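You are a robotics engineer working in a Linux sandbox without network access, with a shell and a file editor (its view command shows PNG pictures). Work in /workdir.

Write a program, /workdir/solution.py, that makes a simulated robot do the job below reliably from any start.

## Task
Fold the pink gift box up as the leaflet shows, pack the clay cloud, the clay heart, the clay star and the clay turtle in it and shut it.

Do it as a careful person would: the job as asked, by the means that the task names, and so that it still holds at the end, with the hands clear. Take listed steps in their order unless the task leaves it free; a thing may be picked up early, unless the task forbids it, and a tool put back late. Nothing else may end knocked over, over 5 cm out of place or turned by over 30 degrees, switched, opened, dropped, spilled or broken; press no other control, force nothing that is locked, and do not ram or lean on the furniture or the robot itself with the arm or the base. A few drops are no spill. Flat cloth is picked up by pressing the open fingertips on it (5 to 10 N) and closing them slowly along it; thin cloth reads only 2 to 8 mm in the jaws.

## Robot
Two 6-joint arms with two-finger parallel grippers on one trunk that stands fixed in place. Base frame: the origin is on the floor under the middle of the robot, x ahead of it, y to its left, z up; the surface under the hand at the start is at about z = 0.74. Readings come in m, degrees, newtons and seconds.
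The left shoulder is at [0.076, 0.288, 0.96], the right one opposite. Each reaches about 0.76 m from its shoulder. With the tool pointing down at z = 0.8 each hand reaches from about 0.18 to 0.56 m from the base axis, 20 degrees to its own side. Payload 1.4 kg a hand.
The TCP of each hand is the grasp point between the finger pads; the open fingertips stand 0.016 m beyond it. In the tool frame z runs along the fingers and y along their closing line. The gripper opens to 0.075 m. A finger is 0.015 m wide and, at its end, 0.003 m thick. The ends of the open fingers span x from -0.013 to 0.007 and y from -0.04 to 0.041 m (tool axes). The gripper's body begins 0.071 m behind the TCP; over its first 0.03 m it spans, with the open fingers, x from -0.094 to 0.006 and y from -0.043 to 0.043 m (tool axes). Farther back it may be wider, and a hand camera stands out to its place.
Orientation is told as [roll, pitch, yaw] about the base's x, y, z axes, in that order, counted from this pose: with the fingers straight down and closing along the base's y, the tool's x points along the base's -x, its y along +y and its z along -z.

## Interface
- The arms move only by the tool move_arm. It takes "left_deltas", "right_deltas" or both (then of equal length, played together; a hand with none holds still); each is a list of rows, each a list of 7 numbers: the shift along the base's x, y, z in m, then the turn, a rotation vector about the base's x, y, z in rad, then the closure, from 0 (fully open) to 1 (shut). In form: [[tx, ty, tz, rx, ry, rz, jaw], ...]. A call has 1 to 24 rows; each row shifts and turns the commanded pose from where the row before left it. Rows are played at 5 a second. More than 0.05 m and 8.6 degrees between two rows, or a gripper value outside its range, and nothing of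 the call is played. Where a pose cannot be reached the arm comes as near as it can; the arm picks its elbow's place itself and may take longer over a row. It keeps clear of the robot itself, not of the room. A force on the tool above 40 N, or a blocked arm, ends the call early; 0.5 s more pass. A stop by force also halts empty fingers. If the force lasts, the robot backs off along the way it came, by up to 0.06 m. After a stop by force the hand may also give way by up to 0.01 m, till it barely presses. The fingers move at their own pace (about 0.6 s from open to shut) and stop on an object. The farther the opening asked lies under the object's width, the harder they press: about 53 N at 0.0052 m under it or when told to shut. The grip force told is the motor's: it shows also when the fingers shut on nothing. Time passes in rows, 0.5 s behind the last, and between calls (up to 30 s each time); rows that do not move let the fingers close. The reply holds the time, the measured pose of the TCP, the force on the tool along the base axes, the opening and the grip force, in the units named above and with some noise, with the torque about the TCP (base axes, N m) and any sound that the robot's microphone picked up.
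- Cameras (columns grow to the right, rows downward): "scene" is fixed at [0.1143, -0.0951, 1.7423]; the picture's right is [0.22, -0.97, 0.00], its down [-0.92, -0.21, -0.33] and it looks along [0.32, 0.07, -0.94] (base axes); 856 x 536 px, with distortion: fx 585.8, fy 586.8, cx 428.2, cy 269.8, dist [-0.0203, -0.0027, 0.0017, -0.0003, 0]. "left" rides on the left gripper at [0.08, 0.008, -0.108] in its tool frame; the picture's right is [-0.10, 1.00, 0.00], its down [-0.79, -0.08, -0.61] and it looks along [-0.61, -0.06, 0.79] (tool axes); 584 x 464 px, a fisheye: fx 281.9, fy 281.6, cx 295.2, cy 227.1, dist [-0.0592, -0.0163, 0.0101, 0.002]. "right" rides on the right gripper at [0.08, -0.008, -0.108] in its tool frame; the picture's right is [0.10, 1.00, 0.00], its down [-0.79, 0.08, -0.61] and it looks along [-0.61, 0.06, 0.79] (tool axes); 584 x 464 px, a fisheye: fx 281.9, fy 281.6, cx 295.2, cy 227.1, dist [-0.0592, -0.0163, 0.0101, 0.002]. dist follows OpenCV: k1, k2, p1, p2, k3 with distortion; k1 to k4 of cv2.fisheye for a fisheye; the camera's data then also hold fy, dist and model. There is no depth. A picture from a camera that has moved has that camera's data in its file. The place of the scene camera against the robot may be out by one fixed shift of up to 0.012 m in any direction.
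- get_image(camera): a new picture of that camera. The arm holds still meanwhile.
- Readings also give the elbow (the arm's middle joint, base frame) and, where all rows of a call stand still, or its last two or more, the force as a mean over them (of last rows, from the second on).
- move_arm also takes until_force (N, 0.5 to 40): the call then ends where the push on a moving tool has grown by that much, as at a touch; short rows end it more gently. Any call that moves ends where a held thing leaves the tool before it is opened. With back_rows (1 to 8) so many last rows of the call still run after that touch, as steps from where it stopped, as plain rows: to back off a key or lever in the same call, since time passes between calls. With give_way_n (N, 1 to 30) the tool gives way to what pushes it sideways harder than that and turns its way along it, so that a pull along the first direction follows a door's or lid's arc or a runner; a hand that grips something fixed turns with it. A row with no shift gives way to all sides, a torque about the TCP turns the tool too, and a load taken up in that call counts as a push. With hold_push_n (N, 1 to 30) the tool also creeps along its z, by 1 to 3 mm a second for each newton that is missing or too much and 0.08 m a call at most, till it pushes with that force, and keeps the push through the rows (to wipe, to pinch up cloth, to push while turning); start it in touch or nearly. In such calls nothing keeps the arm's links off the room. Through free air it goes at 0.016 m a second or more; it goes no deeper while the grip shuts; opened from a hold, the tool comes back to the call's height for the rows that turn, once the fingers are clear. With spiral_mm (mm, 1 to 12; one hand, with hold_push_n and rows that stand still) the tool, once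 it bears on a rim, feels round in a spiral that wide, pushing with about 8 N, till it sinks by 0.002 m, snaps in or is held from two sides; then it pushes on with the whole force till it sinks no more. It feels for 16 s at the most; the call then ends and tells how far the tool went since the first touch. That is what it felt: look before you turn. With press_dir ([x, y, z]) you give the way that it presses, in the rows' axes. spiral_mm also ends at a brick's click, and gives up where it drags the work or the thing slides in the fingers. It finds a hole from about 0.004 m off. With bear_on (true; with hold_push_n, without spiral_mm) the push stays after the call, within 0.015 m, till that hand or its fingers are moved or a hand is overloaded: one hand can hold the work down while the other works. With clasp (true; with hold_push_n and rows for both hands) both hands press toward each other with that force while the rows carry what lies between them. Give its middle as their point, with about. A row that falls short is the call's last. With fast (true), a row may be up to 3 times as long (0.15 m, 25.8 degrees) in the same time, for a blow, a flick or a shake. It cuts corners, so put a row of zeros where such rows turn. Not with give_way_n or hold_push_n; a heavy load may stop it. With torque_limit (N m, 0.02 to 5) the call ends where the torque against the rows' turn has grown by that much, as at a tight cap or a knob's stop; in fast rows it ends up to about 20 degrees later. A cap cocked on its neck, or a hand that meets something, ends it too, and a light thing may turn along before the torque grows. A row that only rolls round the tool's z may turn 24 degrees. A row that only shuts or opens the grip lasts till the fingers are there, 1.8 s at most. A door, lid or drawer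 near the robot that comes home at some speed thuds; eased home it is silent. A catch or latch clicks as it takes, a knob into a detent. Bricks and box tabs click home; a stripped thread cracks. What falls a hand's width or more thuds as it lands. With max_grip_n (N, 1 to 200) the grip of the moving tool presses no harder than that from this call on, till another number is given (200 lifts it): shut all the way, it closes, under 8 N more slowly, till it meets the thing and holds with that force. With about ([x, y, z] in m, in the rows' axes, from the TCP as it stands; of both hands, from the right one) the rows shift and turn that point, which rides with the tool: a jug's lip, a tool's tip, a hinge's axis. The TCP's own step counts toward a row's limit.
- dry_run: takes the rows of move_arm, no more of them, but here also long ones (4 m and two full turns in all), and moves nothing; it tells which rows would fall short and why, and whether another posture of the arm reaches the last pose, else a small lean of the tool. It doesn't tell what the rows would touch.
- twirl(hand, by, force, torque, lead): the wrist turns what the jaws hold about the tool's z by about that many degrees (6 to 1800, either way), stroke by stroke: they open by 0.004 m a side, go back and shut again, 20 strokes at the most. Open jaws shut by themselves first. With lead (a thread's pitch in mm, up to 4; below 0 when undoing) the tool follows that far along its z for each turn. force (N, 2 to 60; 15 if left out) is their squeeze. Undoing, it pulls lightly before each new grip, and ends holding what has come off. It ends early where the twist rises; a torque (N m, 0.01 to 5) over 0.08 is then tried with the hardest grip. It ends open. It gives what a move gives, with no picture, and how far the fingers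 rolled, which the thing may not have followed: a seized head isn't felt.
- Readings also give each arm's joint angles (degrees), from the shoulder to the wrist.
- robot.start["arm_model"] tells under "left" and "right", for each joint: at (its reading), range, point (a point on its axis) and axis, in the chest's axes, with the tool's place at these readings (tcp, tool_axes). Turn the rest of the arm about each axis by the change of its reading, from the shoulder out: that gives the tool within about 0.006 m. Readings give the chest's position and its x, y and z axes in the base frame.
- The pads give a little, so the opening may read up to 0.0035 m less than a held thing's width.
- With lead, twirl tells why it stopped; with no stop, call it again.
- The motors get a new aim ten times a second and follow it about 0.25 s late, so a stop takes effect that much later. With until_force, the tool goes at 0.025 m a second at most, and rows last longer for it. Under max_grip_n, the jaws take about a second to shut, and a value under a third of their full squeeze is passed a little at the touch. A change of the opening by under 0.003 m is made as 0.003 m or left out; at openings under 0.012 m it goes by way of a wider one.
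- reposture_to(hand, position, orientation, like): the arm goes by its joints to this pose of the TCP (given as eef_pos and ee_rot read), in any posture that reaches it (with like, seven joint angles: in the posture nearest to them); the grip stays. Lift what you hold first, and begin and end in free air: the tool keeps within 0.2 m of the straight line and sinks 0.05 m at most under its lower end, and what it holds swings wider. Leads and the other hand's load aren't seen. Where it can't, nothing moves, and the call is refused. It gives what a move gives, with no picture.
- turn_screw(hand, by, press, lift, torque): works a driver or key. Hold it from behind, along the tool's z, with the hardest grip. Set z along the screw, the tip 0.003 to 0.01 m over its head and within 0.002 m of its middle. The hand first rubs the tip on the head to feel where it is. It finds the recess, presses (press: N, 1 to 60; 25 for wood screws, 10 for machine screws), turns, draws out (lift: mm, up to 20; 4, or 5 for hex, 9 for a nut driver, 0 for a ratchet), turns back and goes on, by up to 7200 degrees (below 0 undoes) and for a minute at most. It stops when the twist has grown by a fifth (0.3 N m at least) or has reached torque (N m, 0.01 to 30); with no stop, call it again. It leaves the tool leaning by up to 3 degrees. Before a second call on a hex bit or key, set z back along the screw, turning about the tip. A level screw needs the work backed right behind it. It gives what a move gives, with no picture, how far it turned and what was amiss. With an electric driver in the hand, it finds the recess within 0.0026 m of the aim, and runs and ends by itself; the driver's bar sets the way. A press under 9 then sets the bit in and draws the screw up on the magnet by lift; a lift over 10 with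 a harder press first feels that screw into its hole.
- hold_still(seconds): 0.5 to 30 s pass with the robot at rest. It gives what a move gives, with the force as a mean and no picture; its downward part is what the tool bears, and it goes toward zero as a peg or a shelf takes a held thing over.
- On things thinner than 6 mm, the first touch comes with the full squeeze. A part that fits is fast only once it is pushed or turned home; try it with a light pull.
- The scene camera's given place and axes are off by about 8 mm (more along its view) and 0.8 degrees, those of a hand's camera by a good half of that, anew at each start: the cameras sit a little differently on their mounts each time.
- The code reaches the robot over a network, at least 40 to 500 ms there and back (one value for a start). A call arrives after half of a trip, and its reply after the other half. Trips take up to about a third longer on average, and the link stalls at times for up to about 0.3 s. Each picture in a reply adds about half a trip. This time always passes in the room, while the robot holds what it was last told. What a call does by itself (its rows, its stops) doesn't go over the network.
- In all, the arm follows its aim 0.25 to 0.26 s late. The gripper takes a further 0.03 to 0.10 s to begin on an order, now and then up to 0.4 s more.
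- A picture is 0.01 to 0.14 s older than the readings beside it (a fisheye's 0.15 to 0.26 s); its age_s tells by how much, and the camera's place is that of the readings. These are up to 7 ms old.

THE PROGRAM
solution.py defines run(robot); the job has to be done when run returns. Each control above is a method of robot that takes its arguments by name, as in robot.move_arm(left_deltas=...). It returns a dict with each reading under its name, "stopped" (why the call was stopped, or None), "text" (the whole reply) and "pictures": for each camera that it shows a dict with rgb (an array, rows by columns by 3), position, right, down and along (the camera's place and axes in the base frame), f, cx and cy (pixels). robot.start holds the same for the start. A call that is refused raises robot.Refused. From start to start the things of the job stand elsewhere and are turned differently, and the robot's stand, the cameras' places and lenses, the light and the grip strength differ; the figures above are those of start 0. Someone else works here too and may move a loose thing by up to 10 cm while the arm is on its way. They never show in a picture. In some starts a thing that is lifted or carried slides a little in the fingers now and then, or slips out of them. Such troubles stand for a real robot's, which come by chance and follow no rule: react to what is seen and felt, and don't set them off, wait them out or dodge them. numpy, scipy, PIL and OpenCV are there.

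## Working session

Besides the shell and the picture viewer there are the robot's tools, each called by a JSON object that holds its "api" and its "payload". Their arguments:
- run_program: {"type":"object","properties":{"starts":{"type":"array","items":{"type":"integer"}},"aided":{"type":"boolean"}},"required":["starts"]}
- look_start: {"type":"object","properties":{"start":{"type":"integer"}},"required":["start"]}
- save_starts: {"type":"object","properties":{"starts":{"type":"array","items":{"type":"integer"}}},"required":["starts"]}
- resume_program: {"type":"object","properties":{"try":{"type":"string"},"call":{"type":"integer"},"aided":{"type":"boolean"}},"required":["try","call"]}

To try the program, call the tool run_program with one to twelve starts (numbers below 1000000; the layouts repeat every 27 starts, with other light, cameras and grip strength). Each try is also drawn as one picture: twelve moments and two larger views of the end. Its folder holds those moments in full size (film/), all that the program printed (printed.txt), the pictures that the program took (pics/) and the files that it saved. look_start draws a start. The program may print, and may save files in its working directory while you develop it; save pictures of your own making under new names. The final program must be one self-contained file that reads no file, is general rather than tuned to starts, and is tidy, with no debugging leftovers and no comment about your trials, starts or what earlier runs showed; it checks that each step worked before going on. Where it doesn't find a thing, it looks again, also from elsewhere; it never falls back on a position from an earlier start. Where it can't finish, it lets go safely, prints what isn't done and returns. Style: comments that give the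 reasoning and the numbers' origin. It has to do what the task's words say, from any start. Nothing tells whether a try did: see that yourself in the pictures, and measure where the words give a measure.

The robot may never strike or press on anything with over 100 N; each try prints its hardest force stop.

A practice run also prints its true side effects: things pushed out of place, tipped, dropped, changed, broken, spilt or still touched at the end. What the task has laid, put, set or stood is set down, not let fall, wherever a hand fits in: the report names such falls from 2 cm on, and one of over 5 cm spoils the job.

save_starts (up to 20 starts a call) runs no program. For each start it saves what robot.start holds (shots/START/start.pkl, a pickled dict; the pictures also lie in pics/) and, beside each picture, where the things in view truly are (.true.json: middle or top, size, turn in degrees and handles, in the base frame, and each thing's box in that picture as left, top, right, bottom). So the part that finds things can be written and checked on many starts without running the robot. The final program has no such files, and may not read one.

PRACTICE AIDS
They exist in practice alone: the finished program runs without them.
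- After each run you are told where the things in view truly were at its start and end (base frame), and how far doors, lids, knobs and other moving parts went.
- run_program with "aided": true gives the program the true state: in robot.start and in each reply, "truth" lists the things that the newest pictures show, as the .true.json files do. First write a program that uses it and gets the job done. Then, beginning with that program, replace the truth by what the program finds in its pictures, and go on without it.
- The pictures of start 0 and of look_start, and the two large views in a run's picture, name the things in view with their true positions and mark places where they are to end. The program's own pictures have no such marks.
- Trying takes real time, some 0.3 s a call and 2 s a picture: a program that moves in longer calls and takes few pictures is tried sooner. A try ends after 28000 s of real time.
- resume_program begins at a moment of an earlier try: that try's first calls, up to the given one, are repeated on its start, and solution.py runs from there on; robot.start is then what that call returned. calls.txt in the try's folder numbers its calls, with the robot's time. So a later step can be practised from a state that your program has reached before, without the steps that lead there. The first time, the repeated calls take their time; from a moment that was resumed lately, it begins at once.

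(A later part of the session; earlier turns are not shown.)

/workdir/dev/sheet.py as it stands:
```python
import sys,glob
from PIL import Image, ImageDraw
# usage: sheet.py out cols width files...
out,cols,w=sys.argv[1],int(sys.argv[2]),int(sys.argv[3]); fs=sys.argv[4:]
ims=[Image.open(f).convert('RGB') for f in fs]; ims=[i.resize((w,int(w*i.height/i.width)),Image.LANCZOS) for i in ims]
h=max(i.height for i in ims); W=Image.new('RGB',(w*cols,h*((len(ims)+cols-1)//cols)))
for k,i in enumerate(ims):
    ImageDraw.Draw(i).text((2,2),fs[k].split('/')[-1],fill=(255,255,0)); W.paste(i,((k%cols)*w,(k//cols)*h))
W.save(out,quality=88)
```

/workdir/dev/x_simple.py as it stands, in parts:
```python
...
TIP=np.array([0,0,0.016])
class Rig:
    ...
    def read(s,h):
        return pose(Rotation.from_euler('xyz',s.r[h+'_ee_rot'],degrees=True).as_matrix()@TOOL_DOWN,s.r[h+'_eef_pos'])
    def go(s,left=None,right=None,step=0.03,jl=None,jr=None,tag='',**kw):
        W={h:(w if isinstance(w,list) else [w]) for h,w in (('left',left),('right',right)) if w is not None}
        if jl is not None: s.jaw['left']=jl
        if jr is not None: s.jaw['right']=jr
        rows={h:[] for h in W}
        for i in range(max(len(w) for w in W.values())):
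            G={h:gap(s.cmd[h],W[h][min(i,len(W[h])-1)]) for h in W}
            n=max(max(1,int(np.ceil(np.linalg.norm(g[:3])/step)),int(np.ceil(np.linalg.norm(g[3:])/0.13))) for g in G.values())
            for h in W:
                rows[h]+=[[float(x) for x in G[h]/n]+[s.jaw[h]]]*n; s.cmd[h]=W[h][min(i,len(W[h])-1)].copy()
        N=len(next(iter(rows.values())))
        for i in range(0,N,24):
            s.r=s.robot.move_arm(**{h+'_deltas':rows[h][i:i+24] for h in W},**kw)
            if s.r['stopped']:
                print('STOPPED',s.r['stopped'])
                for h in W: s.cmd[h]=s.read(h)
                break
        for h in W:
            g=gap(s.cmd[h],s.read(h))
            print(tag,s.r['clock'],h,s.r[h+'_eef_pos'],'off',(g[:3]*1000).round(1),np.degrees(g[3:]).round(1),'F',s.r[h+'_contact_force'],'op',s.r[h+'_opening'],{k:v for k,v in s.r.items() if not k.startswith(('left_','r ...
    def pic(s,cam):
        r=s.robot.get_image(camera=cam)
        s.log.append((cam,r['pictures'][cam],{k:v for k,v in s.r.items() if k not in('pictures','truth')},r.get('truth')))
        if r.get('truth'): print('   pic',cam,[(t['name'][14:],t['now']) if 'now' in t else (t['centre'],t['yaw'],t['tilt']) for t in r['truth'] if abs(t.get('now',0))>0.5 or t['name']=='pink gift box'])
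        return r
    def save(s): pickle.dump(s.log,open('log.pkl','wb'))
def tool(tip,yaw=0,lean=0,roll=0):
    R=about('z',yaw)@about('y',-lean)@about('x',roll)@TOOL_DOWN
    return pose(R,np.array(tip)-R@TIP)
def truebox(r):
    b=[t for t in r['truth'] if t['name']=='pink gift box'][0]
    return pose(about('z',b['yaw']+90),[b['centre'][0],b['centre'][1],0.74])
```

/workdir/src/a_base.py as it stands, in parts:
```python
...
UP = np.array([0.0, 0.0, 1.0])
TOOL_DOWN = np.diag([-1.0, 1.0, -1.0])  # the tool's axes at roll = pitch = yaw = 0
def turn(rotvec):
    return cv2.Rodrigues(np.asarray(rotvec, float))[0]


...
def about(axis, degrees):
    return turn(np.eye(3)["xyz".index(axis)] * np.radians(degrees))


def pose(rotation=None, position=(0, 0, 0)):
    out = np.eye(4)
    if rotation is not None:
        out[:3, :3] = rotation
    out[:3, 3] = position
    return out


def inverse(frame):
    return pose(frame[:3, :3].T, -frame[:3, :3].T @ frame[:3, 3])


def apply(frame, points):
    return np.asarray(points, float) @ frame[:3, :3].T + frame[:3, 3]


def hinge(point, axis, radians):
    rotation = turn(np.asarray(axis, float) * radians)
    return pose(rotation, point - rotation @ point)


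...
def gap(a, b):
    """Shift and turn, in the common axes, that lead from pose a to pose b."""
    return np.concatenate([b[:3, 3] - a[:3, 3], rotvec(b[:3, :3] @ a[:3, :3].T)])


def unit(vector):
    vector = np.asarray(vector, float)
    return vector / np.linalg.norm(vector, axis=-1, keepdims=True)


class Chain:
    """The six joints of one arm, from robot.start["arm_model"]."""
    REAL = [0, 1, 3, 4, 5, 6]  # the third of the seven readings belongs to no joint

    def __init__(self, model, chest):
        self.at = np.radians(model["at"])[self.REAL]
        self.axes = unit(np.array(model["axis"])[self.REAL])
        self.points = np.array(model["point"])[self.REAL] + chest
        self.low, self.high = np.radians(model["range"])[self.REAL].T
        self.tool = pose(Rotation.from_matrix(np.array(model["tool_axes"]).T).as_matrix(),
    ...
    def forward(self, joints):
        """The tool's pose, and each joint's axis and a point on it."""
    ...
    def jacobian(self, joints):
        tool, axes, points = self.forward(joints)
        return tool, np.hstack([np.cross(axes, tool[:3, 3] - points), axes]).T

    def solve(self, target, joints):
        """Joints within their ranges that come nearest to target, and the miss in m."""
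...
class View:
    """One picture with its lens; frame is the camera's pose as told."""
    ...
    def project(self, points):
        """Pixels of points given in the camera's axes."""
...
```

View /workdir/pics/s.jpg

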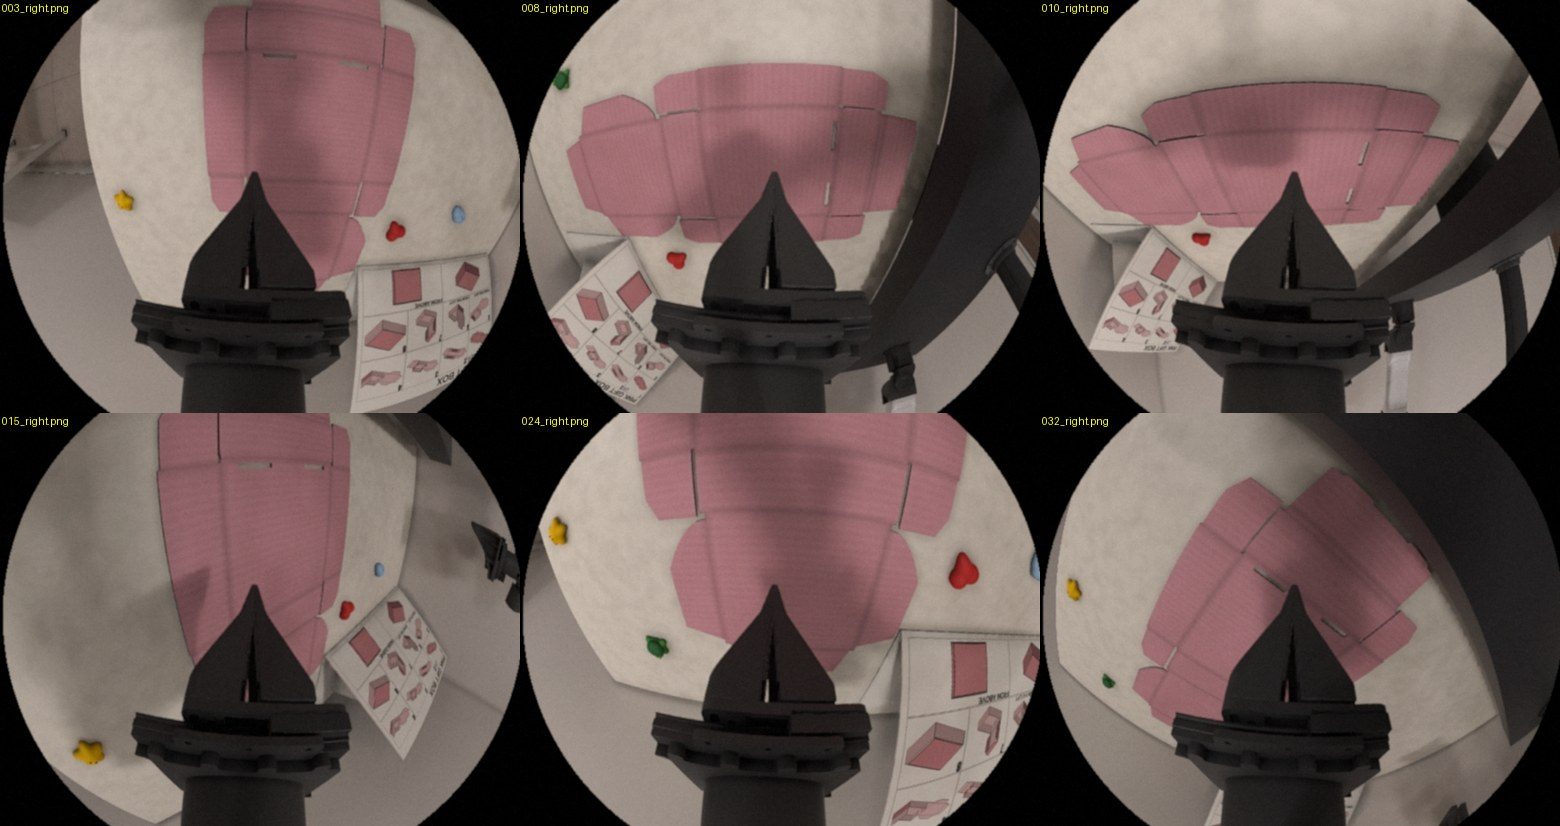

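```bash
cd /workdir; cat > src/b_card.py <<'E'


# ---------------------------------------------------------------------------
# The card. Its own axes: origin on the table under the middle of the box's
# floor, x toward the lid, y to the left, z up. The cut is given in mm, as
# measured on rectified pictures of the flat blank.
# ---------------------------------------------------------------------------
TABLE = 0.74
CARD = 0.0028  # thickness


def mirrored(half):
    return half + [(x, -y) for x, y in half[::-1]]


def cut():
    """Each panel: parent, a point of its crease, the way it lies from there, outline."""
    panels = {
        "floor": (None, (0, 0), (1, 0), mirrored([(81.5, 76.5), (-81.5, 76.5)])),
        "front": ("floor", (-81.5, 0), (-1, 0), mirrored([(-81.5, 77.7), (-132.5, 77.7)])),
        "rim": ("front", (-132.5, 0), (-1, 0), mirrored([(-132.5, 73.5), (-139.5, 73.5)])),
        "inner": ("rim", (-139.5, 0), (-1, 0), mirrored(
            [(-139.5, 73.5), (-187.8, 70.5), (-187.8, 59), (-190.3, 57.5), (-190.3, 25.5), (-187.8, 24)])),
        "back": ("floor", (81.5, 0), (1, 0), mirrored([(132.5, 77.7), (81.5, 77.7)])),
        "lid": ("back", (132.5, 0), (1, 0), mirrored([(286, 73), (132.5, 73)])),
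        "flap": ("lid", (286, 0), (1, 0), mirrored([(328.5, 56), (286, 67)])),
    }
    for name, s in (("left", 1), ("right", -1)):
        def side(outline):
            return [(x, s * y) for x, y in outline][::s]
        panels[name + " side"] = ("floor", (0, s * 76.5), (0, s), side(
            [(79, 76.5), (79, 127.8), (-79, 127.8), (-79, 76.5)]))
        panels[name + " front ear"] = (name + " side", (-78, 0), (-1, 0), side(
            [(-79, 79), (-79, 126), (-118, 126), (-137.5, 116), (-137.5, 79)]))
        panels[name + " back ear"] = (name + " side", (78, 0), (1, 0), side(
            [(136.5, 80), (136.5, 116), (117, 126), (79, 126), (79, 80)]))
        panels[name + " wing"] = ("lid", (0, s * 71.8), (0, s), side(
            [(278, 73), (263, 115), (187, 115), (172, 109), (158, 100), (145, 88), (139, 73)]))
    return panels


class Panel:
    def __init__(self, name, parent, crease, outward, outline):
        self.name, self.parent = name, parent
        self.crease = np.array([crease[0] / 1000, crease[1] / 1000, CARD / 2])
        self.outward = np.array([*outward, 0.0])
        self.axis = np.cross(self.outward, UP)  # a positive angle folds the panel up
        self.outline = np.array(outline) / 1000  # anticlockwise

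    def holds(self, points):
        """Which of these points of the flat blank lie on this panel."""
        x, y = points[..., 0, None], points[..., 1, None]
        (ax, ay), (bx, by) = self.outline.T, np.roll(self.outline, -1, 0).T
        crossed = ((ay > y) != (by > y)) & (x < ax + (y - ay) * (bx - ax) / (by - ay + 1e-12))
        return crossed.sum(-1) % 2 == 1


PANELS = {name: Panel(name, *data) for name, data in cut().items()}
NAMES = list(PANELS)
FOLDS = NAMES[1:]


def carried_by(name):
    return [name] + carried_by(PANELS[name].parent) if PANELS[name].parent else []


def panel_frames(box, angles):
    """For each panel, the map from the flat blank to where the panel now is."""
    frames = {"floor": box}
    for name in FOLDS:
        panel = PANELS[name]
        frames[name] = frames[panel.parent] @ hinge(panel.crease, panel.axis, np.radians(angles[name]))
    return frames


def cut_edges(spacing=0.004):
    """Points along all cut edges (not creases): panel number, place, outward normal."""
    found = []
    for number, panel in enumerate(PANELS.values()):
        for a, b in zip(panel.outline, np.roll(panel.outline, -1, 0)):
            count = int(np.linalg.norm(b - a) / spacing)
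            normal = unit([b[1] - a[1], a[0] - b[0]])
            for share in (np.arange(count) + 0.5) / max(count, 1):
                point = a + share * (b - a)
                if not any(other.holds(point + 0.0008 * normal) for other in PANELS.values()):
                    found.append([number, *point, *normal])
    found = np.array(found)
    return found[:, 0].astype(int), found[:, 1:3], found[:, 3:]


EDGE_PANEL, EDGE_POINT, EDGE_NORMAL = cut_edges()
E
cat > dev/calib.py <<'E'
import sys,pickle
exec(open('src/a_base.py').read()+open('src/b_card.py').read())
from scipy.ndimage import map_coordinates
def flatfit(view,C,iters=(40,25,15,8,5,4,4)):
    # C: camera pose in box frame
    rgb=cv2.GaussianBlur(view.rgb.astype('float32'),(0,0),0.7)
    far=np.array([not any(p.holds(q+0.005*n) for p in PANELS.values()) for q,n in zip(EDGE_POINT,EDGE_NORMAL)])
    X=np.column_stack([EDGE_POINT,np.full(len(EDGE_POINT),CARD)]); N=np.column_stack([EDGE_NORMAL,np.zeros(len(X))])
    for w in iters:
        Ci=inverse(C); px=view.project(apply(Ci,X)); T=np.cross(UP,N)
        t=unit(view.project(apply(Ci,X+1e-4*T))-px); n=np.column_stack([t[:,1],-t[:,0]]); o=((view.project(apply(Ci,X+1e-4*N))-px)*n).sum(1); n*=np.sign(o)[:,None]
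        s=np.arange(-w-3,w+3.1,0.5); g=(px[:,None]+s[None,:,None]*n[:,None]).astype('float32')
        c=cv2.remap(rgb,g[...,0],g[...,1],cv2.INTER_LINEAR)
        P=c[...,0]-1.1*c[...,1]; d=P[:,:-4]-P[:,4:]; d=d[:,4:-4]
        ok=(c[:,12:,1]>0.9*c[:,:-12,1])&(c[:,:-12,0]>1.3*c[:,:-12,1])&(c[:,12:,0]<1.25*c[:,12:,1])
        k=np.argmax(d*ok,1); i=np.arange(len(k)); k=np.clip(k,1,d.shape[1]-2)
        a,b,e=d[i,k-1],d[i,k],d[i,k+1]; off=s[k+6]+0.5*np.clip(0.5*(a-e)/(a-2*b+e-1e-6),-1,1)
        good=far&ok[i,k]&(b>8)
        J=np.zeros((len(X),6))
        for j in range(6):
            dd=np.zeros(6); dd[j]=1e-5; C2=pose(turn(dd[3:])@C[:3,:3],C[:3,3]+dd[:3])
            J[:,j]=((view.project(apply(inverse(C2),X))-px)*n).sum(1)/1e-5
        x=np.zeros(6)
        for _ in range(8):
            r=off-J@x; W=good/(1+(r/(w/6))**2)**2
            x=np.linalg.solve(J.T@(W[:,None]*J)+np.diag([1e3]*3+[30]*3),J.T@(W*off))
        C=pose(turn(x[3:])@C[:3,:3],C[:3,3]+x[:3])
    return C,np.where(good,r/np.abs(o)*0.1,np.nan),np.median(np.abs(r[good]))
if __name__=='__main__':
    res=[];out={}
    for run in sys.argv[1:]:
        for cam,p,rd,tr in pickle.load(open(run+'/log.pkl','rb')):
            b=[t for t in tr if t['name']=='pink gift box']
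            if b: b=b[0]; B=pose(about('z',b['yaw']+90),b['centre'][:2]+[0.74])
            v=View(p); C,r,m=flatfit(v,inverse(B)@v.frame); C=B@C
            T=pose(Rotation.from_euler('xyz',rd[cam+'_ee_rot'],degrees=True).as_matrix()@TOOL_DOWN,rd[cam+'_eef_pos'])
            M=inverse(T)@v.frame; Tt=C@inverse(M); g=gap(T,Tt)
            print(cam[0],(g[:3]*1000).round(1),np.degrees(g[3:]).round(1),np.isfinite(r).sum(),round(m,2),(M[:3,3]*1000).round(1) if len(res)%15<2 else '')
            res.append(r); out.setdefault((run,cam),[]).append((rd,T,M,C,B,m))
    pickle.dump((out,res),open('dev/calib.pkl','wb'))
E
time python3 dev/calib.py runs/005_start0 runs/005_start20
```

```text
r [ 3.  -1.7  3.2] [-2.1  2.8 -4. ] 242 0.12 [  80.2   -7.4 -107.5]
r [-2.6 -7.7  2.3] [-2.1  2.8 -4.2] 287 0.15 [  80.    -7.5 -107.8]
r [ -4.9 -14.8   1.8] [-2.5  2.4 -4.3] 339 0.22 
r [ -8.7 -10.3   0.3] [-2.2  5.1 -3.7] 332 0.2 
r [-0.  -1.2  5.4] [-1.5  5.4 -3.2] 201 0.13 
r [3.2 1.7 7.3] [-0.4  6.3 -2.5] 187 0.14 
r [ 7.1 -0.9  5.8] [-4.6  2.1 -3.6] 220 0.15 
r [ 8.9 -4.5 -0.8] [-2.6  2.4 -4.2] 235 0.16 
r [-0.3 -5.1 -2.5] [-0.9  2.8 -4. ] 212 0.14 
r [-23.8  -9.2 -23.2] [-3.2  7.3 -3.9] 191 0.16 
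r [-9.9 -4.5 -0.8] [-1.7  4.1 -3.8] 234 0.19 
r [-2.6  2.5  1.9] [-0.7  5.9 -3.1] 190 0.22 
r [ -0.2 -11.4   2.1] [-2.7  2.1 -4.1] 227 0.13 
r [ -4.2 -18.4   0.7] [-3.3  2.9 -3.9] 255 0.18 
r [ 2.1 -1.   2.5] [-1.8  2.7 -3.8] 242 0.15 
l [3.  4.1 1.5] [ 0.7 -0.7  1.8] 236 0.11 [  80.4    7.2 -106.8]
l [4.  2.9 0.4] [ 0.  -0.6  1.8] 274 0.11 [  79.7    7.9 -106.6]
l [2.4 2.2 0.5] [-0.3 -0.1  1.8] 323 0.16 
l [-0.   1.7  1.3] [0.2 0.6 1.4] 319 0.17 
l [1.6 4.8 0.4] [0.9 0.1 1.7] 229 0.16 
l [2.3 3.1 0.4] [0.6 0.5 1.7] 180 0.11 
l [ 6.4  4.3 -1.6] [ 1.1 -1.   1.7] 169 0.14 
l [3.7 5.8 0. ] [ 1.8 -0.2  1.9] 234 0.15 
l [2.  5.9 0.6] [ 0.4 -0.5  1.8] 210 0.13 
l [1.8 4.5 0.9] [ 0.5 -0.5  1.7] 202 0.16 
l [0.5 2.1 0.1] [0.1 0.2 1.4] 250 0.17 
l [-0.2  5.1 -0.1] [0.4 0.5 1.6] 194 0.16 
l [1.2 2.8 0.5] [ 0.7 -0.6  1.7] 179 0.12 
l [1.8 3.  1. ] [ 0.7 -0.5  1.8] 239 0.1 
l [2.2 2.4 1.9] [ 1.6 -0.7  1.5] 266 0.15 
r [-3.5 -2.3  7.2] [-0.4  0.7  3.9] 258 0.16 [  79.6   -7.9 -107.8]
r [ 0.1 -7.3  6.7] [-0.3  1.   3.8] 324 0.15 [  80.    -7.8 -107.2]
r [ 4.  -7.3  5.6] [-0.8  1.3  3.7] 360 0.18 
r [ 2.5 -6.2  2.1] [-1.5 -0.2  3.8] 357 0.19 
r [-5.8 -3.2  2.2] [-1.1 -1.1  3.6] 225 0.17 
r [-5.5 -1.6 -0.4] [-1.1 -1.8  2.7] 188 0.19 
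r [ 2.8 -3.1  8. ] [ 1.2 -0.1  3.3] 251 0.19 
r [-1.1  3.3  5.2] [-1.1  0.8  3.7] 235 0.11 
r [-5.5 -1.3  4.3] [-1.8  1.3  3.7] 225 0.11 
r [-19.3  -5.8 -10.3] [-2.6  4.   4. ] 198 0.16 
r [-3.8 -6.3  2.6] [-1.2  1.   4.1] 278 0.17 
r [-8.7 -2.3 -0.5] [-1.8 -0.4  3.6] 209 0.17 
r [ 1.4 -6.   6.5] [-1.1  0.7  3.9] 306 0.15 
r [ 6.2 -8.6  4. ] [-1.6  0.1  3.7] 246 0.17 
r [-4.6 -0.7  6.5] [-0.7  0.8  4.2] 292 0.16 
l [3.1 7.8 2.8] [-0.9  1.7  1.2] 251 0.15 [  79.6    6.9 -106.1]
l [ 4.2  7.2 -0.1] [-0.8  2.3  1.4] 320 0.14 [  79.7    7.7 -106.3]
l [ 2.9  6.3 -1.7] [-0.6  2.6  1.4] 359 0.22 
l [1.9 1.7 1.3] [-0.7  2.7  0.7] 362 0.21 
l [3.3 5.1 3.1] [-0.9  2.   0.9] 233 0.16 
l [5.3 3.3 4.5] [-1.1  1.8  1.1] 186 0.11 
l [6.1 7.1 2.1] [-0.8  1.5  1.8] 211 0.15 
l [2.2 7.4 0.2] [-0.2  1.7  0.9] 230 0.17 
l [ 1.8  8.4 -0.5] [-0.7  2.   0.4] 224 0.13 
l [-5.3  9.6 -8.9] [0.  3.4 0.4] 201 0.17 
l [-1.6  7.3 -1.1] [-0.8  2.2  0.3] 204 0.16 
l [-1.5  6.3 -1.4] [-0.5  2.   0.6] 184 0.14 
l [3.9 9.1 0.2] [-0.2  1.8  1. ] 241 0.18 
l [4.5 6.1 0.3] [-0.5  2.1  0.5] 326 0.17 
l [-1.   8.1  1.1] [-0.4  1.4  1. ] 317 0.15 
real	0m10.765s
user	0m9.938s
sys	0m0.440s
```

```bash
cd /workdir; sed -i 's/(328.5, 56)/(331, 56)/' src/b_card.py; python3 dev/calib.py runs/005_start0 runs/005_start20 > /tmp/c.txt; sed -n '10p;25p;40p;55p' /tmp/c.txt
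cat > dev/calib2.py <<'E'
import sys,pickle,warnings
warnings.simplefilter('ignore')
exec(open('src/a_base.py').read()+open('src/b_card.py').read())
from scipy.optimize import least_squares
np.set_printoptions(suppress=True,linewidth=200)
out,res=pickle.load(open('dev/calib.pkl','rb'))
res=np.array(res); key={}
for i in range(res.shape[1]):
    n=EDGE_NORMAL[i]; key.setdefault((NAMES[EDGE_PANEL[i]].replace('left ','').replace('right ',''),round(n[0],2),round(abs(n[1]),2),round(1000*n@EDGE_POINT[i],1)),[]).append(res[:,i])
print([(k[0],float(k[1]),float(k[3]),round(float(np.nanmedian(v)),2)) for k,v in key.items() if np.isfinite(v).sum()>10])
for (run,cam),D in out.items():
    st=pickle.load(open('shots/%s/start.pkl'%run.split('start')[1],'rb')); ch=Chain(st['arm_model'][cam],np.array(st['chest position']))
    M0=inverse(pose(Rotation.from_euler('xyz',st[cam+'_ee_rot'],degrees=True).as_matrix()@TOOL_DOWN,st[cam+'_eef_pos']))@View(st['pictures'][cam]).frame
    S=[]
    for rd,T,M,C,B,m in D:
        q0=np.radians(rd[cam+'_joint angles'])[ch.REAL]; T2=T@M@inverse(M0); q,e=ch.solve(T2,q0)
        tl,ax,pt=ch.forward(q); ms=[(0.5*(pt[1]+pt[2]),1.4,2),(0.5*(pt[2]+pt[3]),1.0,3),(pt[4],0.5,4),(pt[5],0.4,5),(apply(tl,[-.04,0,-.09]),0.6,6)]
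        tau=np.array([sum(ax[j]@np.cross(c-pt[j],[0,0,-9.8*w]) for c,w,k in ms if k>j) for j in range(6)])
        fr=ch.jacobian(q)[1].T@np.r_[rd[cam+'_contact_force'],rd[cam+'_torque']]
        S.append((q,tau,C,np.linalg.norm(gap(ch.forward(q0)[0],T)[:3]),fr))
    print(run,cam,'fk err',round(max(s[3] for s in S)*1000,1))
    for mode in (0,1,2):
        def f(x,raw=False):
            r=[]
            for q,tau,C,_,fr in S:
                Tt=ch.forward(q+x[:6]+(mode>0)*x[15:21]*tau+(mode>1)*x[21:27]*np.tanh(tau/0.05))[0]; M=pose(turn(x[9:12]))@M0; M[:3,3]=M0[:3,3]+x[6:9]
                Bc=pose(None,[x[12],x[13],0])@hinge(B[:3,3],UP,x[14])
                r.append(gap(Tt,Bc@C@inverse(M)))
            r=np.array(r)
            if raw: return r
            return np.r_[(r/[.001,.001,.001,.004,.004,.004]).ravel(),x/np.r_[[.05]*6,[.004]*3,[.008]*3,.0003,.0003,.005,[.02]*6,[.01]*6]]
        x=least_squares(f,np.zeros(27),loss='soft_l1').x; r=f(x,True)
        print(' ',mode,'rms',(r[:,:3].std(0)*1000).round(1),np.degrees(r[:,3:].std(0)).round(2),'dq',np.degrees(x[:6]).round(1),'cam',(x[6:9]*1000).round(1),np.degrees(x[9:12]).round(1),'sag',np.degrees(x[15:21]).round(2),np.degrees(x[21:]).round(2))
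E
python3 dev/calib2.py
```

```text
r [-23.8  -9.2 -23.2] [-3.2  7.3 -3.9] 192 0.18 
l [1.8 4.4 0.9] [ 0.5 -0.5  1.7] 203 0.17 
r [-19.3  -5.7 -10.3] [-2.6  4.   4. ] 199 0.17 
l [-5.4  9.6 -8.8] [0.  3.3 0.4] 202 0.2 
[('front', -1.0, 132.5, 0.63), ('rim', 0.0, 73.5, 0.16), ('inner', -0.06, 82.0, 0.33), ('inner', -1.0, 187.8, -0.06), ('inner', -1.0, 190.3, 0.41), ('back', 1.0, 132.5, 0.61), ('lid', 0.0, 73.0, 0.07), ('lid', 1.0, 286.0, 0.78), ('flap', 0.24, 133.0, 0.05), ('flap', 1.0, 331.0, -1.0), ('side', 1.0, 79.0, 0.03), ('side', 0.0, 127.8, -0.02), ('side', -1.0, 79.0, -0.06), ('front ear', 0.0, 126.0, -0.12), ('front ear', -0.46, 166.0, -0.18), ('front ear', -1.0, 137.5, 0.15), ('front ear', 0.0, -79.0, -0.82), ('back ear', 1.0, 136.5, 0.26), ('back ear', 0.46, 165.5, -0.1), ('back ear', 0.0, 126.0, -0.14), ('back ear', 0.0, -80.0, -0.27), ('wing', 0.94, 286.4, 0.65), ('wing', 0.0, 115.0, 0.21), ('wing', -0.37, 37.3, -0.19), ('wing', -0.54, -1.3, -0.47), ('wing', -0.68, -33.7, -0.03), ('wing', -0.93, -101.9, 0.4)]
runs/005_start0 right fk err 0.9
  0 rms [5.2 2.4 5.1] [0.56 1.17 0.18] dq [-1.5  1.3 -2.3  4.2  0.7  5. ] cam [0.8 5.4 1.4] [-0.2  0.2 -0. ] sag [0. 0. 0. 0. 0. 0.] [0. 0. 0. 0. 0. 0.]
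  1 rms [4.6 2.  5.1] [0.54 1.07 0.17] dq [-1.6  0.9 -1.1  4.1  0.7  4.8] cam [0.7 5.6 2.6] [-0.1  0.3 -0. ] sag [ 0.    0.03 -0.3   1.56 -0.72  0.15] [0. 0. 0. 0. 0. 0.]
  2 rms [4.5 2.1 5.1] [0.51 1.04 0.16] dq [-1.6  0.9 -1.1  4.5  0.6  4.7] cam [0.8 5.6 3.2] [-0.1  0.2 -0. ] sag [ 0.    0.03 -0.31  2.02 -1.15  0.09] [ 0.    0.03 -0.04 -0.37  0.17  0.67]
runs/005_start0 left fk err 0.5
  0 rms [1.2 1.2 0.8] [0.31 0.15 0.22] dq [-0.3  0.   0.3  0.2  0.5  1.2] cam [-0.7  0.1 -1.2] [-0.1 -0.7 -0. ] sag [0. 0. 0. 0. 0. 0.] [0. 0. 0. 0. 0. 0.]
  1 rms [1.  1.2 0.9] [0.31 0.1  0.21] dq [-0.3 -0.1 -0.7  0.1  0.5  1.3] cam [-0.7  0.2 -0.4] [-0.1 -0.7 -0. ] sag [-0.   -0.01  0.22  0.41 -0.13  0.18] [0. 0. 0. 0. 0. 0.]
  2 rms [1.  1.3 0.8] [0.29 0.07 0.17] dq [-0.3 -0.1 -0.4  0.   0.5  1.4] cam [-0.7  0.2 -0.5] [-0.2 -0.8 -0. ] sag [ 0.   -0.    0.16  0.28 -0.48  0.1 ] [-0.   -0.   -0.02  0.21  0.06  0.83]
runs/005_start20 right fk err 0.7
  0 rms [3.6 1.7 3.2] [0.39 0.71 0.18] dq [-0.1  1.2 -2.   2.   0.4 -4.2] cam [ 5.3 -0.1 -5.9] [-0.4  0.2 -0.1] sag [0. 0. 0. 0. 0. 0.] [0. 0. 0. 0. 0. 0.]
  1 rms [3.2 1.6 3.1] [0.36 0.69 0.18] dq [-0.1  0.6 -1.1  2.   0.3 -4.3] cam [ 5.6 -0.1 -4. ] [-0.3  0.2 -0.1] sag [-0.    0.05 -0.24  0.99 -0.18  0.17] [0. 0. 0. 0. 0. 0.]
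  2 rms [3.2 1.6 3. ] [0.36 0.67 0.16] dq [-0.1  0.6 -1.1  2.1  0.3 -4.3] cam [ 5.6 -0.1 -3.8] [-0.4  0.1 -0.1] sag [-0.    0.05 -0.23  1.02 -0.3   0.1 ] [-0.    0.02 -0.04 -0.03  0.03  0.82]
runs/005_start20 left fk err 0.7
  0 rms [2.4 1.1 2.2] [0.32 0.39 0.18] dq [-1.1  0.5 -0.9  1.8 -1.4  0.8] cam [-0.3  3.   0.7] [ 0.2 -0.4 -0.1] sag [0. 0. 0. 0. 0. 0.] [0. 0. 0. 0. 0. 0.]
  1 rms [1.8 0.8 2. ] [0.22 0.35 0.17] dq [-1.2  0.1 -1.7  1.8 -1.3  1. ] cam [-0.1  3.   2.7] [ 0.3 -0.4 -0.1] sag [ 0.    0.02  0.14  0.95 -0.1   0.1 ] [0. 0. 0. 0. 0. 0.]
  2 rms [1.8 0.8 2. ] [0.22 0.35 0.16] dq [-1.1  0.1 -1.7  1.8 -1.3  1. ] cam [-0.   3.   2.7] [ 0.3 -0.4 -0.1] sag [-0.    0.02  0.15  0.88 -0.46  0.07] [-0.    0.   -0.06  0.06  0.1   0.39]
```

```bash
cd /workdir; sed -i 's/(331, 56)/(329.5, 56)/; s/(278, 73), (263, 115)/(278.8, 73), (263.7, 115.2)/; s/-190.3/-190.6/g' src/b_card.py; sed -i 's/iters=(40,25,15,8,5,4,4)/iters=(40,40,30,30,25,15,8,5,4,4)/' dev/calib.py; python3 dev/calib.py runs/005_start0 runs/005_start20 > /tmp/c.txt; sed -n '10p;25p;40p;55p' /tmp/c.txt; sed -i 's/for rd,T,M,C,B,m in D:/for rd,T,M,C,B,m in D[:9]+D[10:]:/' dev/calib2.py; python3 dev/calib2.py | tail -16 | cut -c1-190
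```

```text
r [-23.9  -9.2 -23.1] [-3.1  7.2 -3.9] 192 0.22 
l [1.7 4.4 1. ] [ 0.6 -0.6  1.7] 203 0.18 
r [-19.5  -5.7 -10.2] [-2.6  4.   4. ] 199 0.18 
l [-5.5  9.6 -8.8] [0.1 3.3 0.4] 202 0.19 
runs/005_start0 right fk err 0.9
  0 rms [2.  1.6 0.8] [0.26 0.23 0.16] dq [-1.4  0.9 -1.4  3.7  0.7  5.2] cam [ 0.4  5.4 -0. ] [-0.2  0.2 -0. ] sag [0. 0. 0. 0. 0. 0.] [0. 0. 0. 0. 0. 0.]
  1 rms [1.4 1.4 0.9] [0.3  0.24 0.15] dq [-1.5  1.2 -1.1  3.5  0.7  5.1] cam [0.4 5.4 0.4] [-0.1  0.3 -0. ] sag [ 0.   -0.02 -0.15  1.12 -0.63  0.11] [0. 0. 0. 0. 0. 0.]
  2 rms [1.6 1.5 0.8] [0.25 0.2  0.15] dq [-1.5  1.2 -1.1  3.8  0.7  5.1] cam [0.5 5.4 0.8] [-0.2  0.2 -0. ] sag [-0.   -0.02 -0.13  1.41 -0.86  0.08] [-0.    0.04 -0.04 -0.27  0.09  0.48]
runs/005_start0 left fk err 0.5
  0 rms [1.2 1.  0.8] [0.27 0.15 0.22] dq [-0.3  0.   0.3  0.2  0.5  1.2] cam [-0.7  0.1 -1.1] [-0.1 -0.7 -0. ] sag [0. 0. 0. 0. 0. 0.] [0. 0. 0. 0. 0. 0.]
  1 rms [1.1 1.  0.8] [0.27 0.11 0.21] dq [-0.3 -0.2 -0.5  0.1  0.5  1.2] cam [-0.7  0.3 -0.2] [-0.1 -0.7 -0. ] sag [ 0.    0.01  0.18  0.44 -0.12  0.19] [0. 0. 0. 0. 0. 0.]
  2 rms [1.  1.1 0.7] [0.26 0.07 0.18] dq [-0.3 -0.2 -0.3  0.1  0.5  1.4] cam [-0.7  0.3 -0.3] [-0.2 -0.8 -0. ] sag [-0.    0.01  0.13  0.3  -0.28  0.1 ] [ 0.   -0.01 -0.01  0.22  0.02  0.89
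runs/005_start20 right fk err 0.7
  0 rms [2.3 1.3 0.8] [0.21 0.18 0.17] dq [-0.   1.  -1.5  1.7  0.4 -4. ] cam [ 5.1 -0.1 -6.3] [-0.5  0.2 -0.1] sag [0. 0. 0. 0. 0. 0.] [0. 0. 0. 0. 0. 0.]
  1 rms [2.  1.4 0.7] [0.2  0.24 0.17] dq [-0.1  1.1 -1.2  1.7  0.4 -4.1] cam [ 5.3 -0.  -5.3] [-0.4  0.2 -0.1] sag [ 0.   -0.01 -0.14  0.66  0.04  0.17] [0. 0. 0. 0. 0. 0.]
  2 rms [2.  1.4 0.7] [0.18 0.2  0.16] dq [-0.1  1.  -1.2  1.8  0.4 -4. ] cam [ 5.4  0.  -5.1] [-0.4  0.1 -0.1] sag [-0.   -0.   -0.15  0.65 -0.28  0.1 ] [-0.    0.04 -0.04  0.02  0.09  0.8 
runs/005_start20 left fk err 0.7
  0 rms [1.8 1.  0.8] [0.22 0.16 0.17] dq [-1.1  0.4 -0.8  1.8 -1.4  0.9] cam [-0.6  3.1  0.9] [ 0.2 -0.4 -0.1] sag [0. 0. 0. 0. 0. 0.] [0. 0. 0. 0. 0. 0.]
  1 rms [1.4 0.8 0.8] [0.13 0.21 0.17] dq [-1.1  0.2 -1.3  1.7 -1.3  0.9] cam [-0.4  3.1  2.1] [ 0.3 -0.4 -0.1] sag [ 0.    0.    0.08  0.7  -0.16  0.1 ] [0. 0. 0. 0. 0. 0.]
  2 rms [1.3 0.8 0.7] [0.12 0.2  0.16] dq [-1.1  0.2 -1.3  1.7 -1.3  1. ] cam [-0.3  3.2  2. ] [ 0.3 -0.4 -0.1] sag [ 0.   -0.    0.1   0.58 -0.57  0.07] [-0.    0.01 -0.05  0.13  0.11  0.41
```

```bash
cd /workdir; python3 - <<'E'
s=open('dev/x_simple.py').read()
s=s.replace("TIP=np","import builtins\ndef print(*a):\n    builtins.print(*a,file=open('log.txt','a'))\nnp.set_printoptions(suppress=True,linewidth=200)\nTIP=np")
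s+='''
from scipy.optimize import least_squares
class Rig2(Rig):
    def __init__(s,robot,st=None):
        Rig.__init__(s,robot); st=st or robot.start
        s.ch={h:Chain(st['arm_model'][h],np.array(st['chest position'])) for h in ('left','right')}
        s.dq={h:np.zeros(6) for h in s.ch}; s.B=None
    def q(s,h): return np.radians(s.r[h+'_joint angles'])[Chain.REAL]
    def tocmd(s,h,T):
        q,e=s.ch[h].solve(s.B@T,s.q(h))
        if e>0.002: print('UNREACH',h,round(e,4),np.degrees(q).round())
        return s.ch[h].forward(q-s.dq[h])[0]
    def true(s,h):
        q,e=s.ch[h].solve(s.read(h),s.q(h)); return inverse(s.B)@s.ch[h].forward(q+s.dq[h])[0]
    def mv(s,left=None,right=None,**kw):
        W={h:[s.tocmd(h,T) for T in (w if isinstance(w,list) else [w])] for h,w in (('left',left),('right',right)) if w is not None}
        s.go(**W,**kw)
        print('      tip',{h:(apply(s.true(h),TIP)*1000).round(1).tolist() for h in W})
    def calibrate(s):
        park={'left':tool([0.3,0.3,0.93]),'right':tool([0.3,-0.38,0.93])}
        for h,o,sg in (('right','left',1),('left','right',-1)):
            s.go(**{o:park[o]}); ch=s.ch[h]; S=[]
            st=s.robot.start
            M0=inverse(pose(Rotation.from_euler('xyz',st[h+'_ee_rot'],degrees=True).as_matrix()@TOOL_DOWN,st[h+'_eef_pos']))@View(st['pictures'][h]).frame
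            for (u,v,z,yaw,lean,roll) in [(0,-.05,.15,0,0,0),(0,-.1,.09,80,25,0),(0.02,-.1,.07,0,0,40),(0.1,-0.02,.08,20,15,0),(-0.03,-0.04,.08,45,0,0)]:
                T=s.B@tool([u,v*sg,z],yaw*sg,lean,roll*sg)
                s.go(**{h:[T]*3},jl=1,jr=1,step=0.04); v=View(s.pic(h)['pictures'][h])
                S.append((ch.solve(v.frame@inverse(M0),s.q(h))[0],s.B@flatfit(v,inverse(s.B)@v.frame)[0]))
            def f(x):
                M=pose(turn(x[9:12]))@M0; M[:3,3]=M0[:3,3]+x[6:9]
                r=np.array([gap(ch.forward(q+x[:6])[0],C@inverse(M)) for q,C in S])
                return np.r_[(r/[.001,.001,.001,.004,.004,.004]).ravel(),x/np.r_[[.02]*3,[.05]*3,[.003]*3,[.006]*3]]
            x=least_squares(f,np.zeros(12),loss='soft_l1').x; s.dq[h]=x[:6]; print(h,'dq',np.degrees(x[:6]).round(2).tolist(),(x[6:9]*1000).round(1))
    def state(s): pickle.dump((s.dq,s.B,s.cmd,s.jaw),open('state.pkl','wb'))
def finger(tip,yaw=0,lean=0,roll=0,y=0):
    R=about('z',yaw)@about('y',-lean)@about('x',roll)@TOOL_DOWN
    return pose(R,np.array(tip)-R@(TIP+[0,y,0]))
'''
c=open('dev/calib.py').read(); s+=c[c.index('def flatfit'):c.index("if __name__")]
open('dev/x_simple.py','w').write(s)
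E
cat > dev/e2.py <<'E'
def run(robot):
    g=Rig2(robot); g.B=truebox(robot.start); g.calibrate()
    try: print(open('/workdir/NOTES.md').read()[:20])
    except Exception as e: print(e)
    op=0.04; j=1-op/0.075
    F=lambda v,z,roll=25: finger([0,v,z],0,0,roll,-op/2)
    g.mv(left=tool([0,0.05,0.03],0,0,-30),right=F(-0.145,0.03),jl=1,jr=j,tag='above')
    for z in (0.004,0,-0.005,-0.012): g.mv(left=tool([0,0.05,z],0,0,-30),step=0.01,tag='hold')
    g.state()
    for z in (0.005,0.001,-0.003): g.mv(right=F(-0.145,z),step=0.01,tag='down')
    g.pic('right')
    for v in (-0.130,-0.125,-0.119): g.mv(right=F(v,-0.002),step=0.005,tag='in')
    g.pic('right'); g.pic('scene')
    arc=lambda a,r: (-0.0765-r*np.cos(np.radians(a)),0.0014+r*np.sin(np.radians(a)))
    g.mv(right=[F(*arc(a,0.042)) for a in (5,10,15,20,25,30)],tag='lift'); g.pic('right'); g.pic('scene')
    for top in (30,60,90):
        g.mv(right=[F(*arc(a,0.040),25+a*0.3) for a in range(top-20,top+1,10)],step=0.01,tag='fold'); g.pic('right')
        g.mv(right=[F(*arc(a,0.040),25+a*0.3) for a in range(top,9,-10)]+[F(-0.15,0.006)],step=0.01,tag='away'); g.pic('right')
        robot.hold_still(seconds=3); g.pic('scene')
    g.save()
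E
cat src/a_base.py src/b_card.py dev/x_simple.py dev/e2.py > solution.py
```

```text
(no output)
```

{"api": "run_program", "payload": {"starts": [2], "aided": true}}

```text
start 2: the program ran to its end; ended at 75 s after 57 calls; force stops 0; side effects: giftbox is still touched; picture: runs/006_start2/film.png
truly, at the start (base frame, m): pink gift box middle [0.339, -0.055, 0.741], turned -101.0 degrees; clay cloud middle [0.514, 0.209, 0.749], turned 104.0 degrees; pink gift box inside top [0.341, -0.055, 0.743], turned -101.0 degrees; clay heart middle [0.359, 0.214, 0.749], turned -60.0 degrees; clay star middle [0.741, -0.218, 0.749], turned 155.0 degrees; clay turtle middle [0.514, -0.263, 0.749], turned -30.0 degrees; pink gift box right side middle [0.32, -0.155, 0.741], turned to -0.0 degrees (shut 90.0, open 0.0); pink gift box right back ear middle [0.425, -0.175, 0.741], turned to 0.0 degrees (shut 90.0, open 0.0); pink gift box right front ear middle [0.214, -0.134, 0.741], turned to -0.0 degrees (shut 90.0, open 0.0)
truly, at the end (base frame, m): pink gift box middle [0.34, -0.056, 0.741], turned -101.0 degrees; clay cloud middle [0.514, 0.209, 0.749], turned 104.0 degrees; pink gift box inside top [0.341, -0.057, 0.743], turned -101.0 degrees; clay heart middle [0.359, 0.214, 0.749], turned -60.0 degrees; clay star middle [0.741, -0.218, 0.749], turned 155.0 degrees; clay turtle middle [0.514, -0.263, 0.749], turned -30.0 degrees; pink gift box right side middle [0.32, -0.157, 0.742], turned to -0.0 degrees (shut 90.0, open 0.0); pink gift box left side middle [0.359, 0.044, 0.742], turned to 0.0 degrees (shut 90.0, open 0.0); pink gift box right back ear middle [0.425, -0.177, 0.742], turned to 0.0 degrees (shut 90.0, open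 0.0); pink gift box left back ear middle [0.464, 0.023, 0.742], turned to 0.0 degrees (shut 90.0, open 0.0); pink gift box right front ear middle [0.214, -0.136, 0.742], turned to 0.0 degrees (shut 90.0, open 0.0); pink gift box left front ear middle [0.254, 0.064, 0.742], turned to 0.0 degrees (shut 90.0, open 0.0); pink gift box back wall middle [0.445, -0.077, 0.741], turned to 0.0 degrees (shut 90.0, open 0.0); pink gift box front wall middle [0.234, -0.036, 0.742], turned to 0.0 degrees (shut 90.0, open 0.0); pink gift box wall top middle [0.206, -0.03, 0.742], turned to -0.0 degrees (shut 90.0, open 0.0); pink gift box inner wall middle [0.178, -0.025, 0.742], turned to -0.0 degrees (shut 90.0, open 0.0)
truly, parts that move: pink gift box right side turns from 90 (shut) to 0 (open) degrees: -0 at the start, -0 to -0 on the way, -0 at the end; pink gift box right back ear turns from 90 (shut) to 0 (open) degrees: 0 at the start, 0 to 0 on the way, 0 at the end; pink gift box right front ear turns from 90 (shut) to 0 (open) degrees: -0 at the start, -0 to -0 on the way, 0 at the end; pink gift box left front ear turns from 90 (shut) to 0 (open) degrees: -0 at the start, -0 to -0 on the way, 0 at the end; pink gift box left side turns from 90 (shut) to 0 (open) degrees: -0 at the start, -0 to -0 on the way, 0 at the end; pink gift box left back ear turns from 90 (shut) to 0 (open) degrees: 0 at the start, 0 to 0 on the way, 0 at the end; pink gift box front wall turns from 90 (shut) to 0 (open) degrees: -0 at the start, -0 to -0 on the way, 0 at the end; pink gift box wall top turns from 90 (shut) to 0 (open) degrees: -0 at the start, -0 to -0 on the way, -0 at the end
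```

```bash
cd /workdir; d=$(ls -d runs/* | tail -1); echo $d; grep dq $d/log.txt; tail -n +25 $d/log.txt | cut -c1-200; python3 dev/sheet.py pics/s.jpg 4 440 $(ls $d/pics/*.png | tail -14 | head -12)
```

```text
runs/006_start2
right dq [-2.33, 1.53, -2.39, 4.12, -2.18, -2.14] [-2.2 -2.   2.3]
left dq [1.28, -2.41, 3.45, -4.65, 0.15, 1.42] [ 4.2 -1.7 -4.2]
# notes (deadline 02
above 37.1 left [0.3538, 0.0114, 0.7783] off [-0.3  0.8 -1.3] [ 0.4 -0.4 -0.6] F [2.6, -1.2, 0.2] op 0.0 {}
above 37.1 right [0.318, -0.1811, 0.7942] off [ 4.4 -1.7  3.8] [-0.5 -1.1 -0.3] F [0.4, -1.5, 1.9] op 0.0399 {}
      tip {'left': [-0.3, 50.8, 28.6], 'right': [4.9, -128.0, 42.0]}
hold 38.3 left [0.355, 0.0118, 0.7568] off [1.1 1.  3.9] [ 0.1 -0.9 -0.5] F [-1.6, -0.4, 1.5] op 0.0 {}
      tip {'left': [1.0, 51.3, 7.8]}
hold 39.1 left [0.355, 0.0117, 0.7566] off [1.2 0.9 7.8] [-0.1 -0.7 -0.3] F [-1.1, 0.8, 4.2] op 0.0 {}
      tip {'left': [1.0, 51.2, 7.6]}
hold 39.9 left [0.3545, 0.0111, 0.7561] off [ 0.7  0.3 12.4] [-0.7 -0.3 -0.3] F [-1.3, 1.8, 5.3] op 0.0 {}
      tip {'left': [0.5, 50.3, 7.3]}
hold 40.8 left [0.3542, 0.0099, 0.7556] off [ 0.5 -1.  19.1] [-1.6  0.3 -0.1] F [-1.6, 3.0, 8.2] op 0.0 {}
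      tip {'left': [0.3, 48.9, 7.0]}
down 41.9 right [0.3177, -0.1798, 0.7692] off [ 4.2 -0.4  2.9] [-0.5 -1.  -0.2] F [-1.2, -0.4, 2.2] op 0.0399 {}
      tip {'right': [4.4, -126.8, 16.1]}
down 42.7 right [0.3174, -0.1803, 0.7642] off [ 3.9 -0.9  1.7] [-0.5 -0.9 -0.3] F [0.1, 1.3, 2.3] op 0.0399 {}
      tip {'right': [4.1, -127.3, 11.0]}
down 43.5 right [0.3174, -0.1799, 0.7624] off [ 3.8 -0.5  3.8] [-0.5 -0.9 -0.2] F [-0.9, -1.8, 6.1] op 0.0399 {}
      tip {'right': [4.1, -126.9, 9.1]}
   pic right [([0.34, -0.055, 0.741], -101.0, 0)]
in 45.0 right [0.3179, -0.1771, 0.7624] off [  1.8 -12.8   2.5] [-2.  -0.3 -1.1] F [-1.4, -8.4, 9.4] op 0.0403 {}
      tip {'right': [3.9, -124.5, 8.9]}
in 46.0 right [0.3183, -0.1762, 0.7623] off [  1.3 -16.9   2.3] [-3.2 -0.2 -1.1] F [-1.0, -10.8, 9.5] op 0.0403 {}
      tip {'right': [4.1, -123.9, 8.6]}
in 47.0 right [0.3183, -0.1751, 0.7618] off [  0.3 -21.9   1.6] [-4.4 -0.1 -1.2] F [-1.7, -11.1, 11.2] op 0.0406 {}
      tip {'right': [3.8, -123.3, 7.9]}
   pic right [([0.34, -0.056, 0.741], -101.0, 0)]
   pic scene [([0.34, -0.056, 0.741], -101.0, 0)]
lift 49.0 right [0.3161, -0.1503, 0.7771] off [-2.9 -3.2 -6.8] [-1.3  0.3 -0.1] F [1.2, -0.1, -2.1] op 0.0399 {}
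      tip {'right': [-2.5, -98.7, 23.8]}
   pic right [([0.34, -0.056, 0.741], -101.0, 0)]
   pic scene [([0.34, -0.056, 0.741], -101.0, 0)]
fold 50.8 right [0.3162, -0.148, 0.7811] off [-1.5  1.2 -3.3] [-0.5  0.6 -0.2] F [1.7, 1.1, -1.2] op 0.0399 {}
      tip {'right': [-1.8, -93.8, 29.2]}
   pic right [([0.34, -0.056, 0.741], -101.0, 0)]
away 52.9 right [0.3147, -0.1801, 0.7682] off [2.  4.3 1. ] [ 0.7 -0.4 -0. ] F [1.2, 1.1, -0.6] op 0.0399 {}
      tip {'right': [1.4, -127.2, 15.4]}
   pic right [([0.34, -0.056, 0.741], -101.0, 0)]
   pic scene [([0.34, -0.056, 0.741], -101.0, 0)]
fold 58.7 right [0.3178, -0.1382, 0.7965] off [-0.6  0.1 -3.3] [-0.7  0.   0.5] F [1.4, 0.2, -0.3] op 0.0399 {}
      tip {'right': [-0.8, -82.0, 46.2]}
   pic right [([0.34, -0.056, 0.741], -101.0, 0)]
away 61.5 right [0.3138, -0.1802, 0.7672] off [1.1 4.2 0. ] [ 0.8 -0.6  0.1] F [0.5, 0.4, -0.3] op 0.0399 {}
      tip {'right': [0.6, -127.4, 14.4]}
   pic right [([0.34, -0.056, 0.741], -101.0, 0)]
   pic scene [([0.34, -0.056, 0.741], -101.0, 0)]
fold 67.7 right [0.3242, -0.1218, 0.8066] off [4.2 0.3 0.3] [-0.5 -1.   0.1] F [0.9, -0.1, 1.5] op 0.0399 {}
      tip {'right': [4.1, -63.3, 57.2]}
   pic right [([0.34, -0.056, 0.741], -101.0, 0)]
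away 71.0 right [0.3161, -0.1802, 0.7674] off [3.4 4.2 0.2] [ 0.9 -0.7  0.2] F [1.9, 1.4, -1.1] op 0.0399 {}
      tip {'right': [2.9, -127.0, 14.6]}
   pic right [([0.34, -0.056, 0.741], -101.0, 0)]
   pic scene [([0.34, -0.056, 0.741], -101.0, 0)]
```

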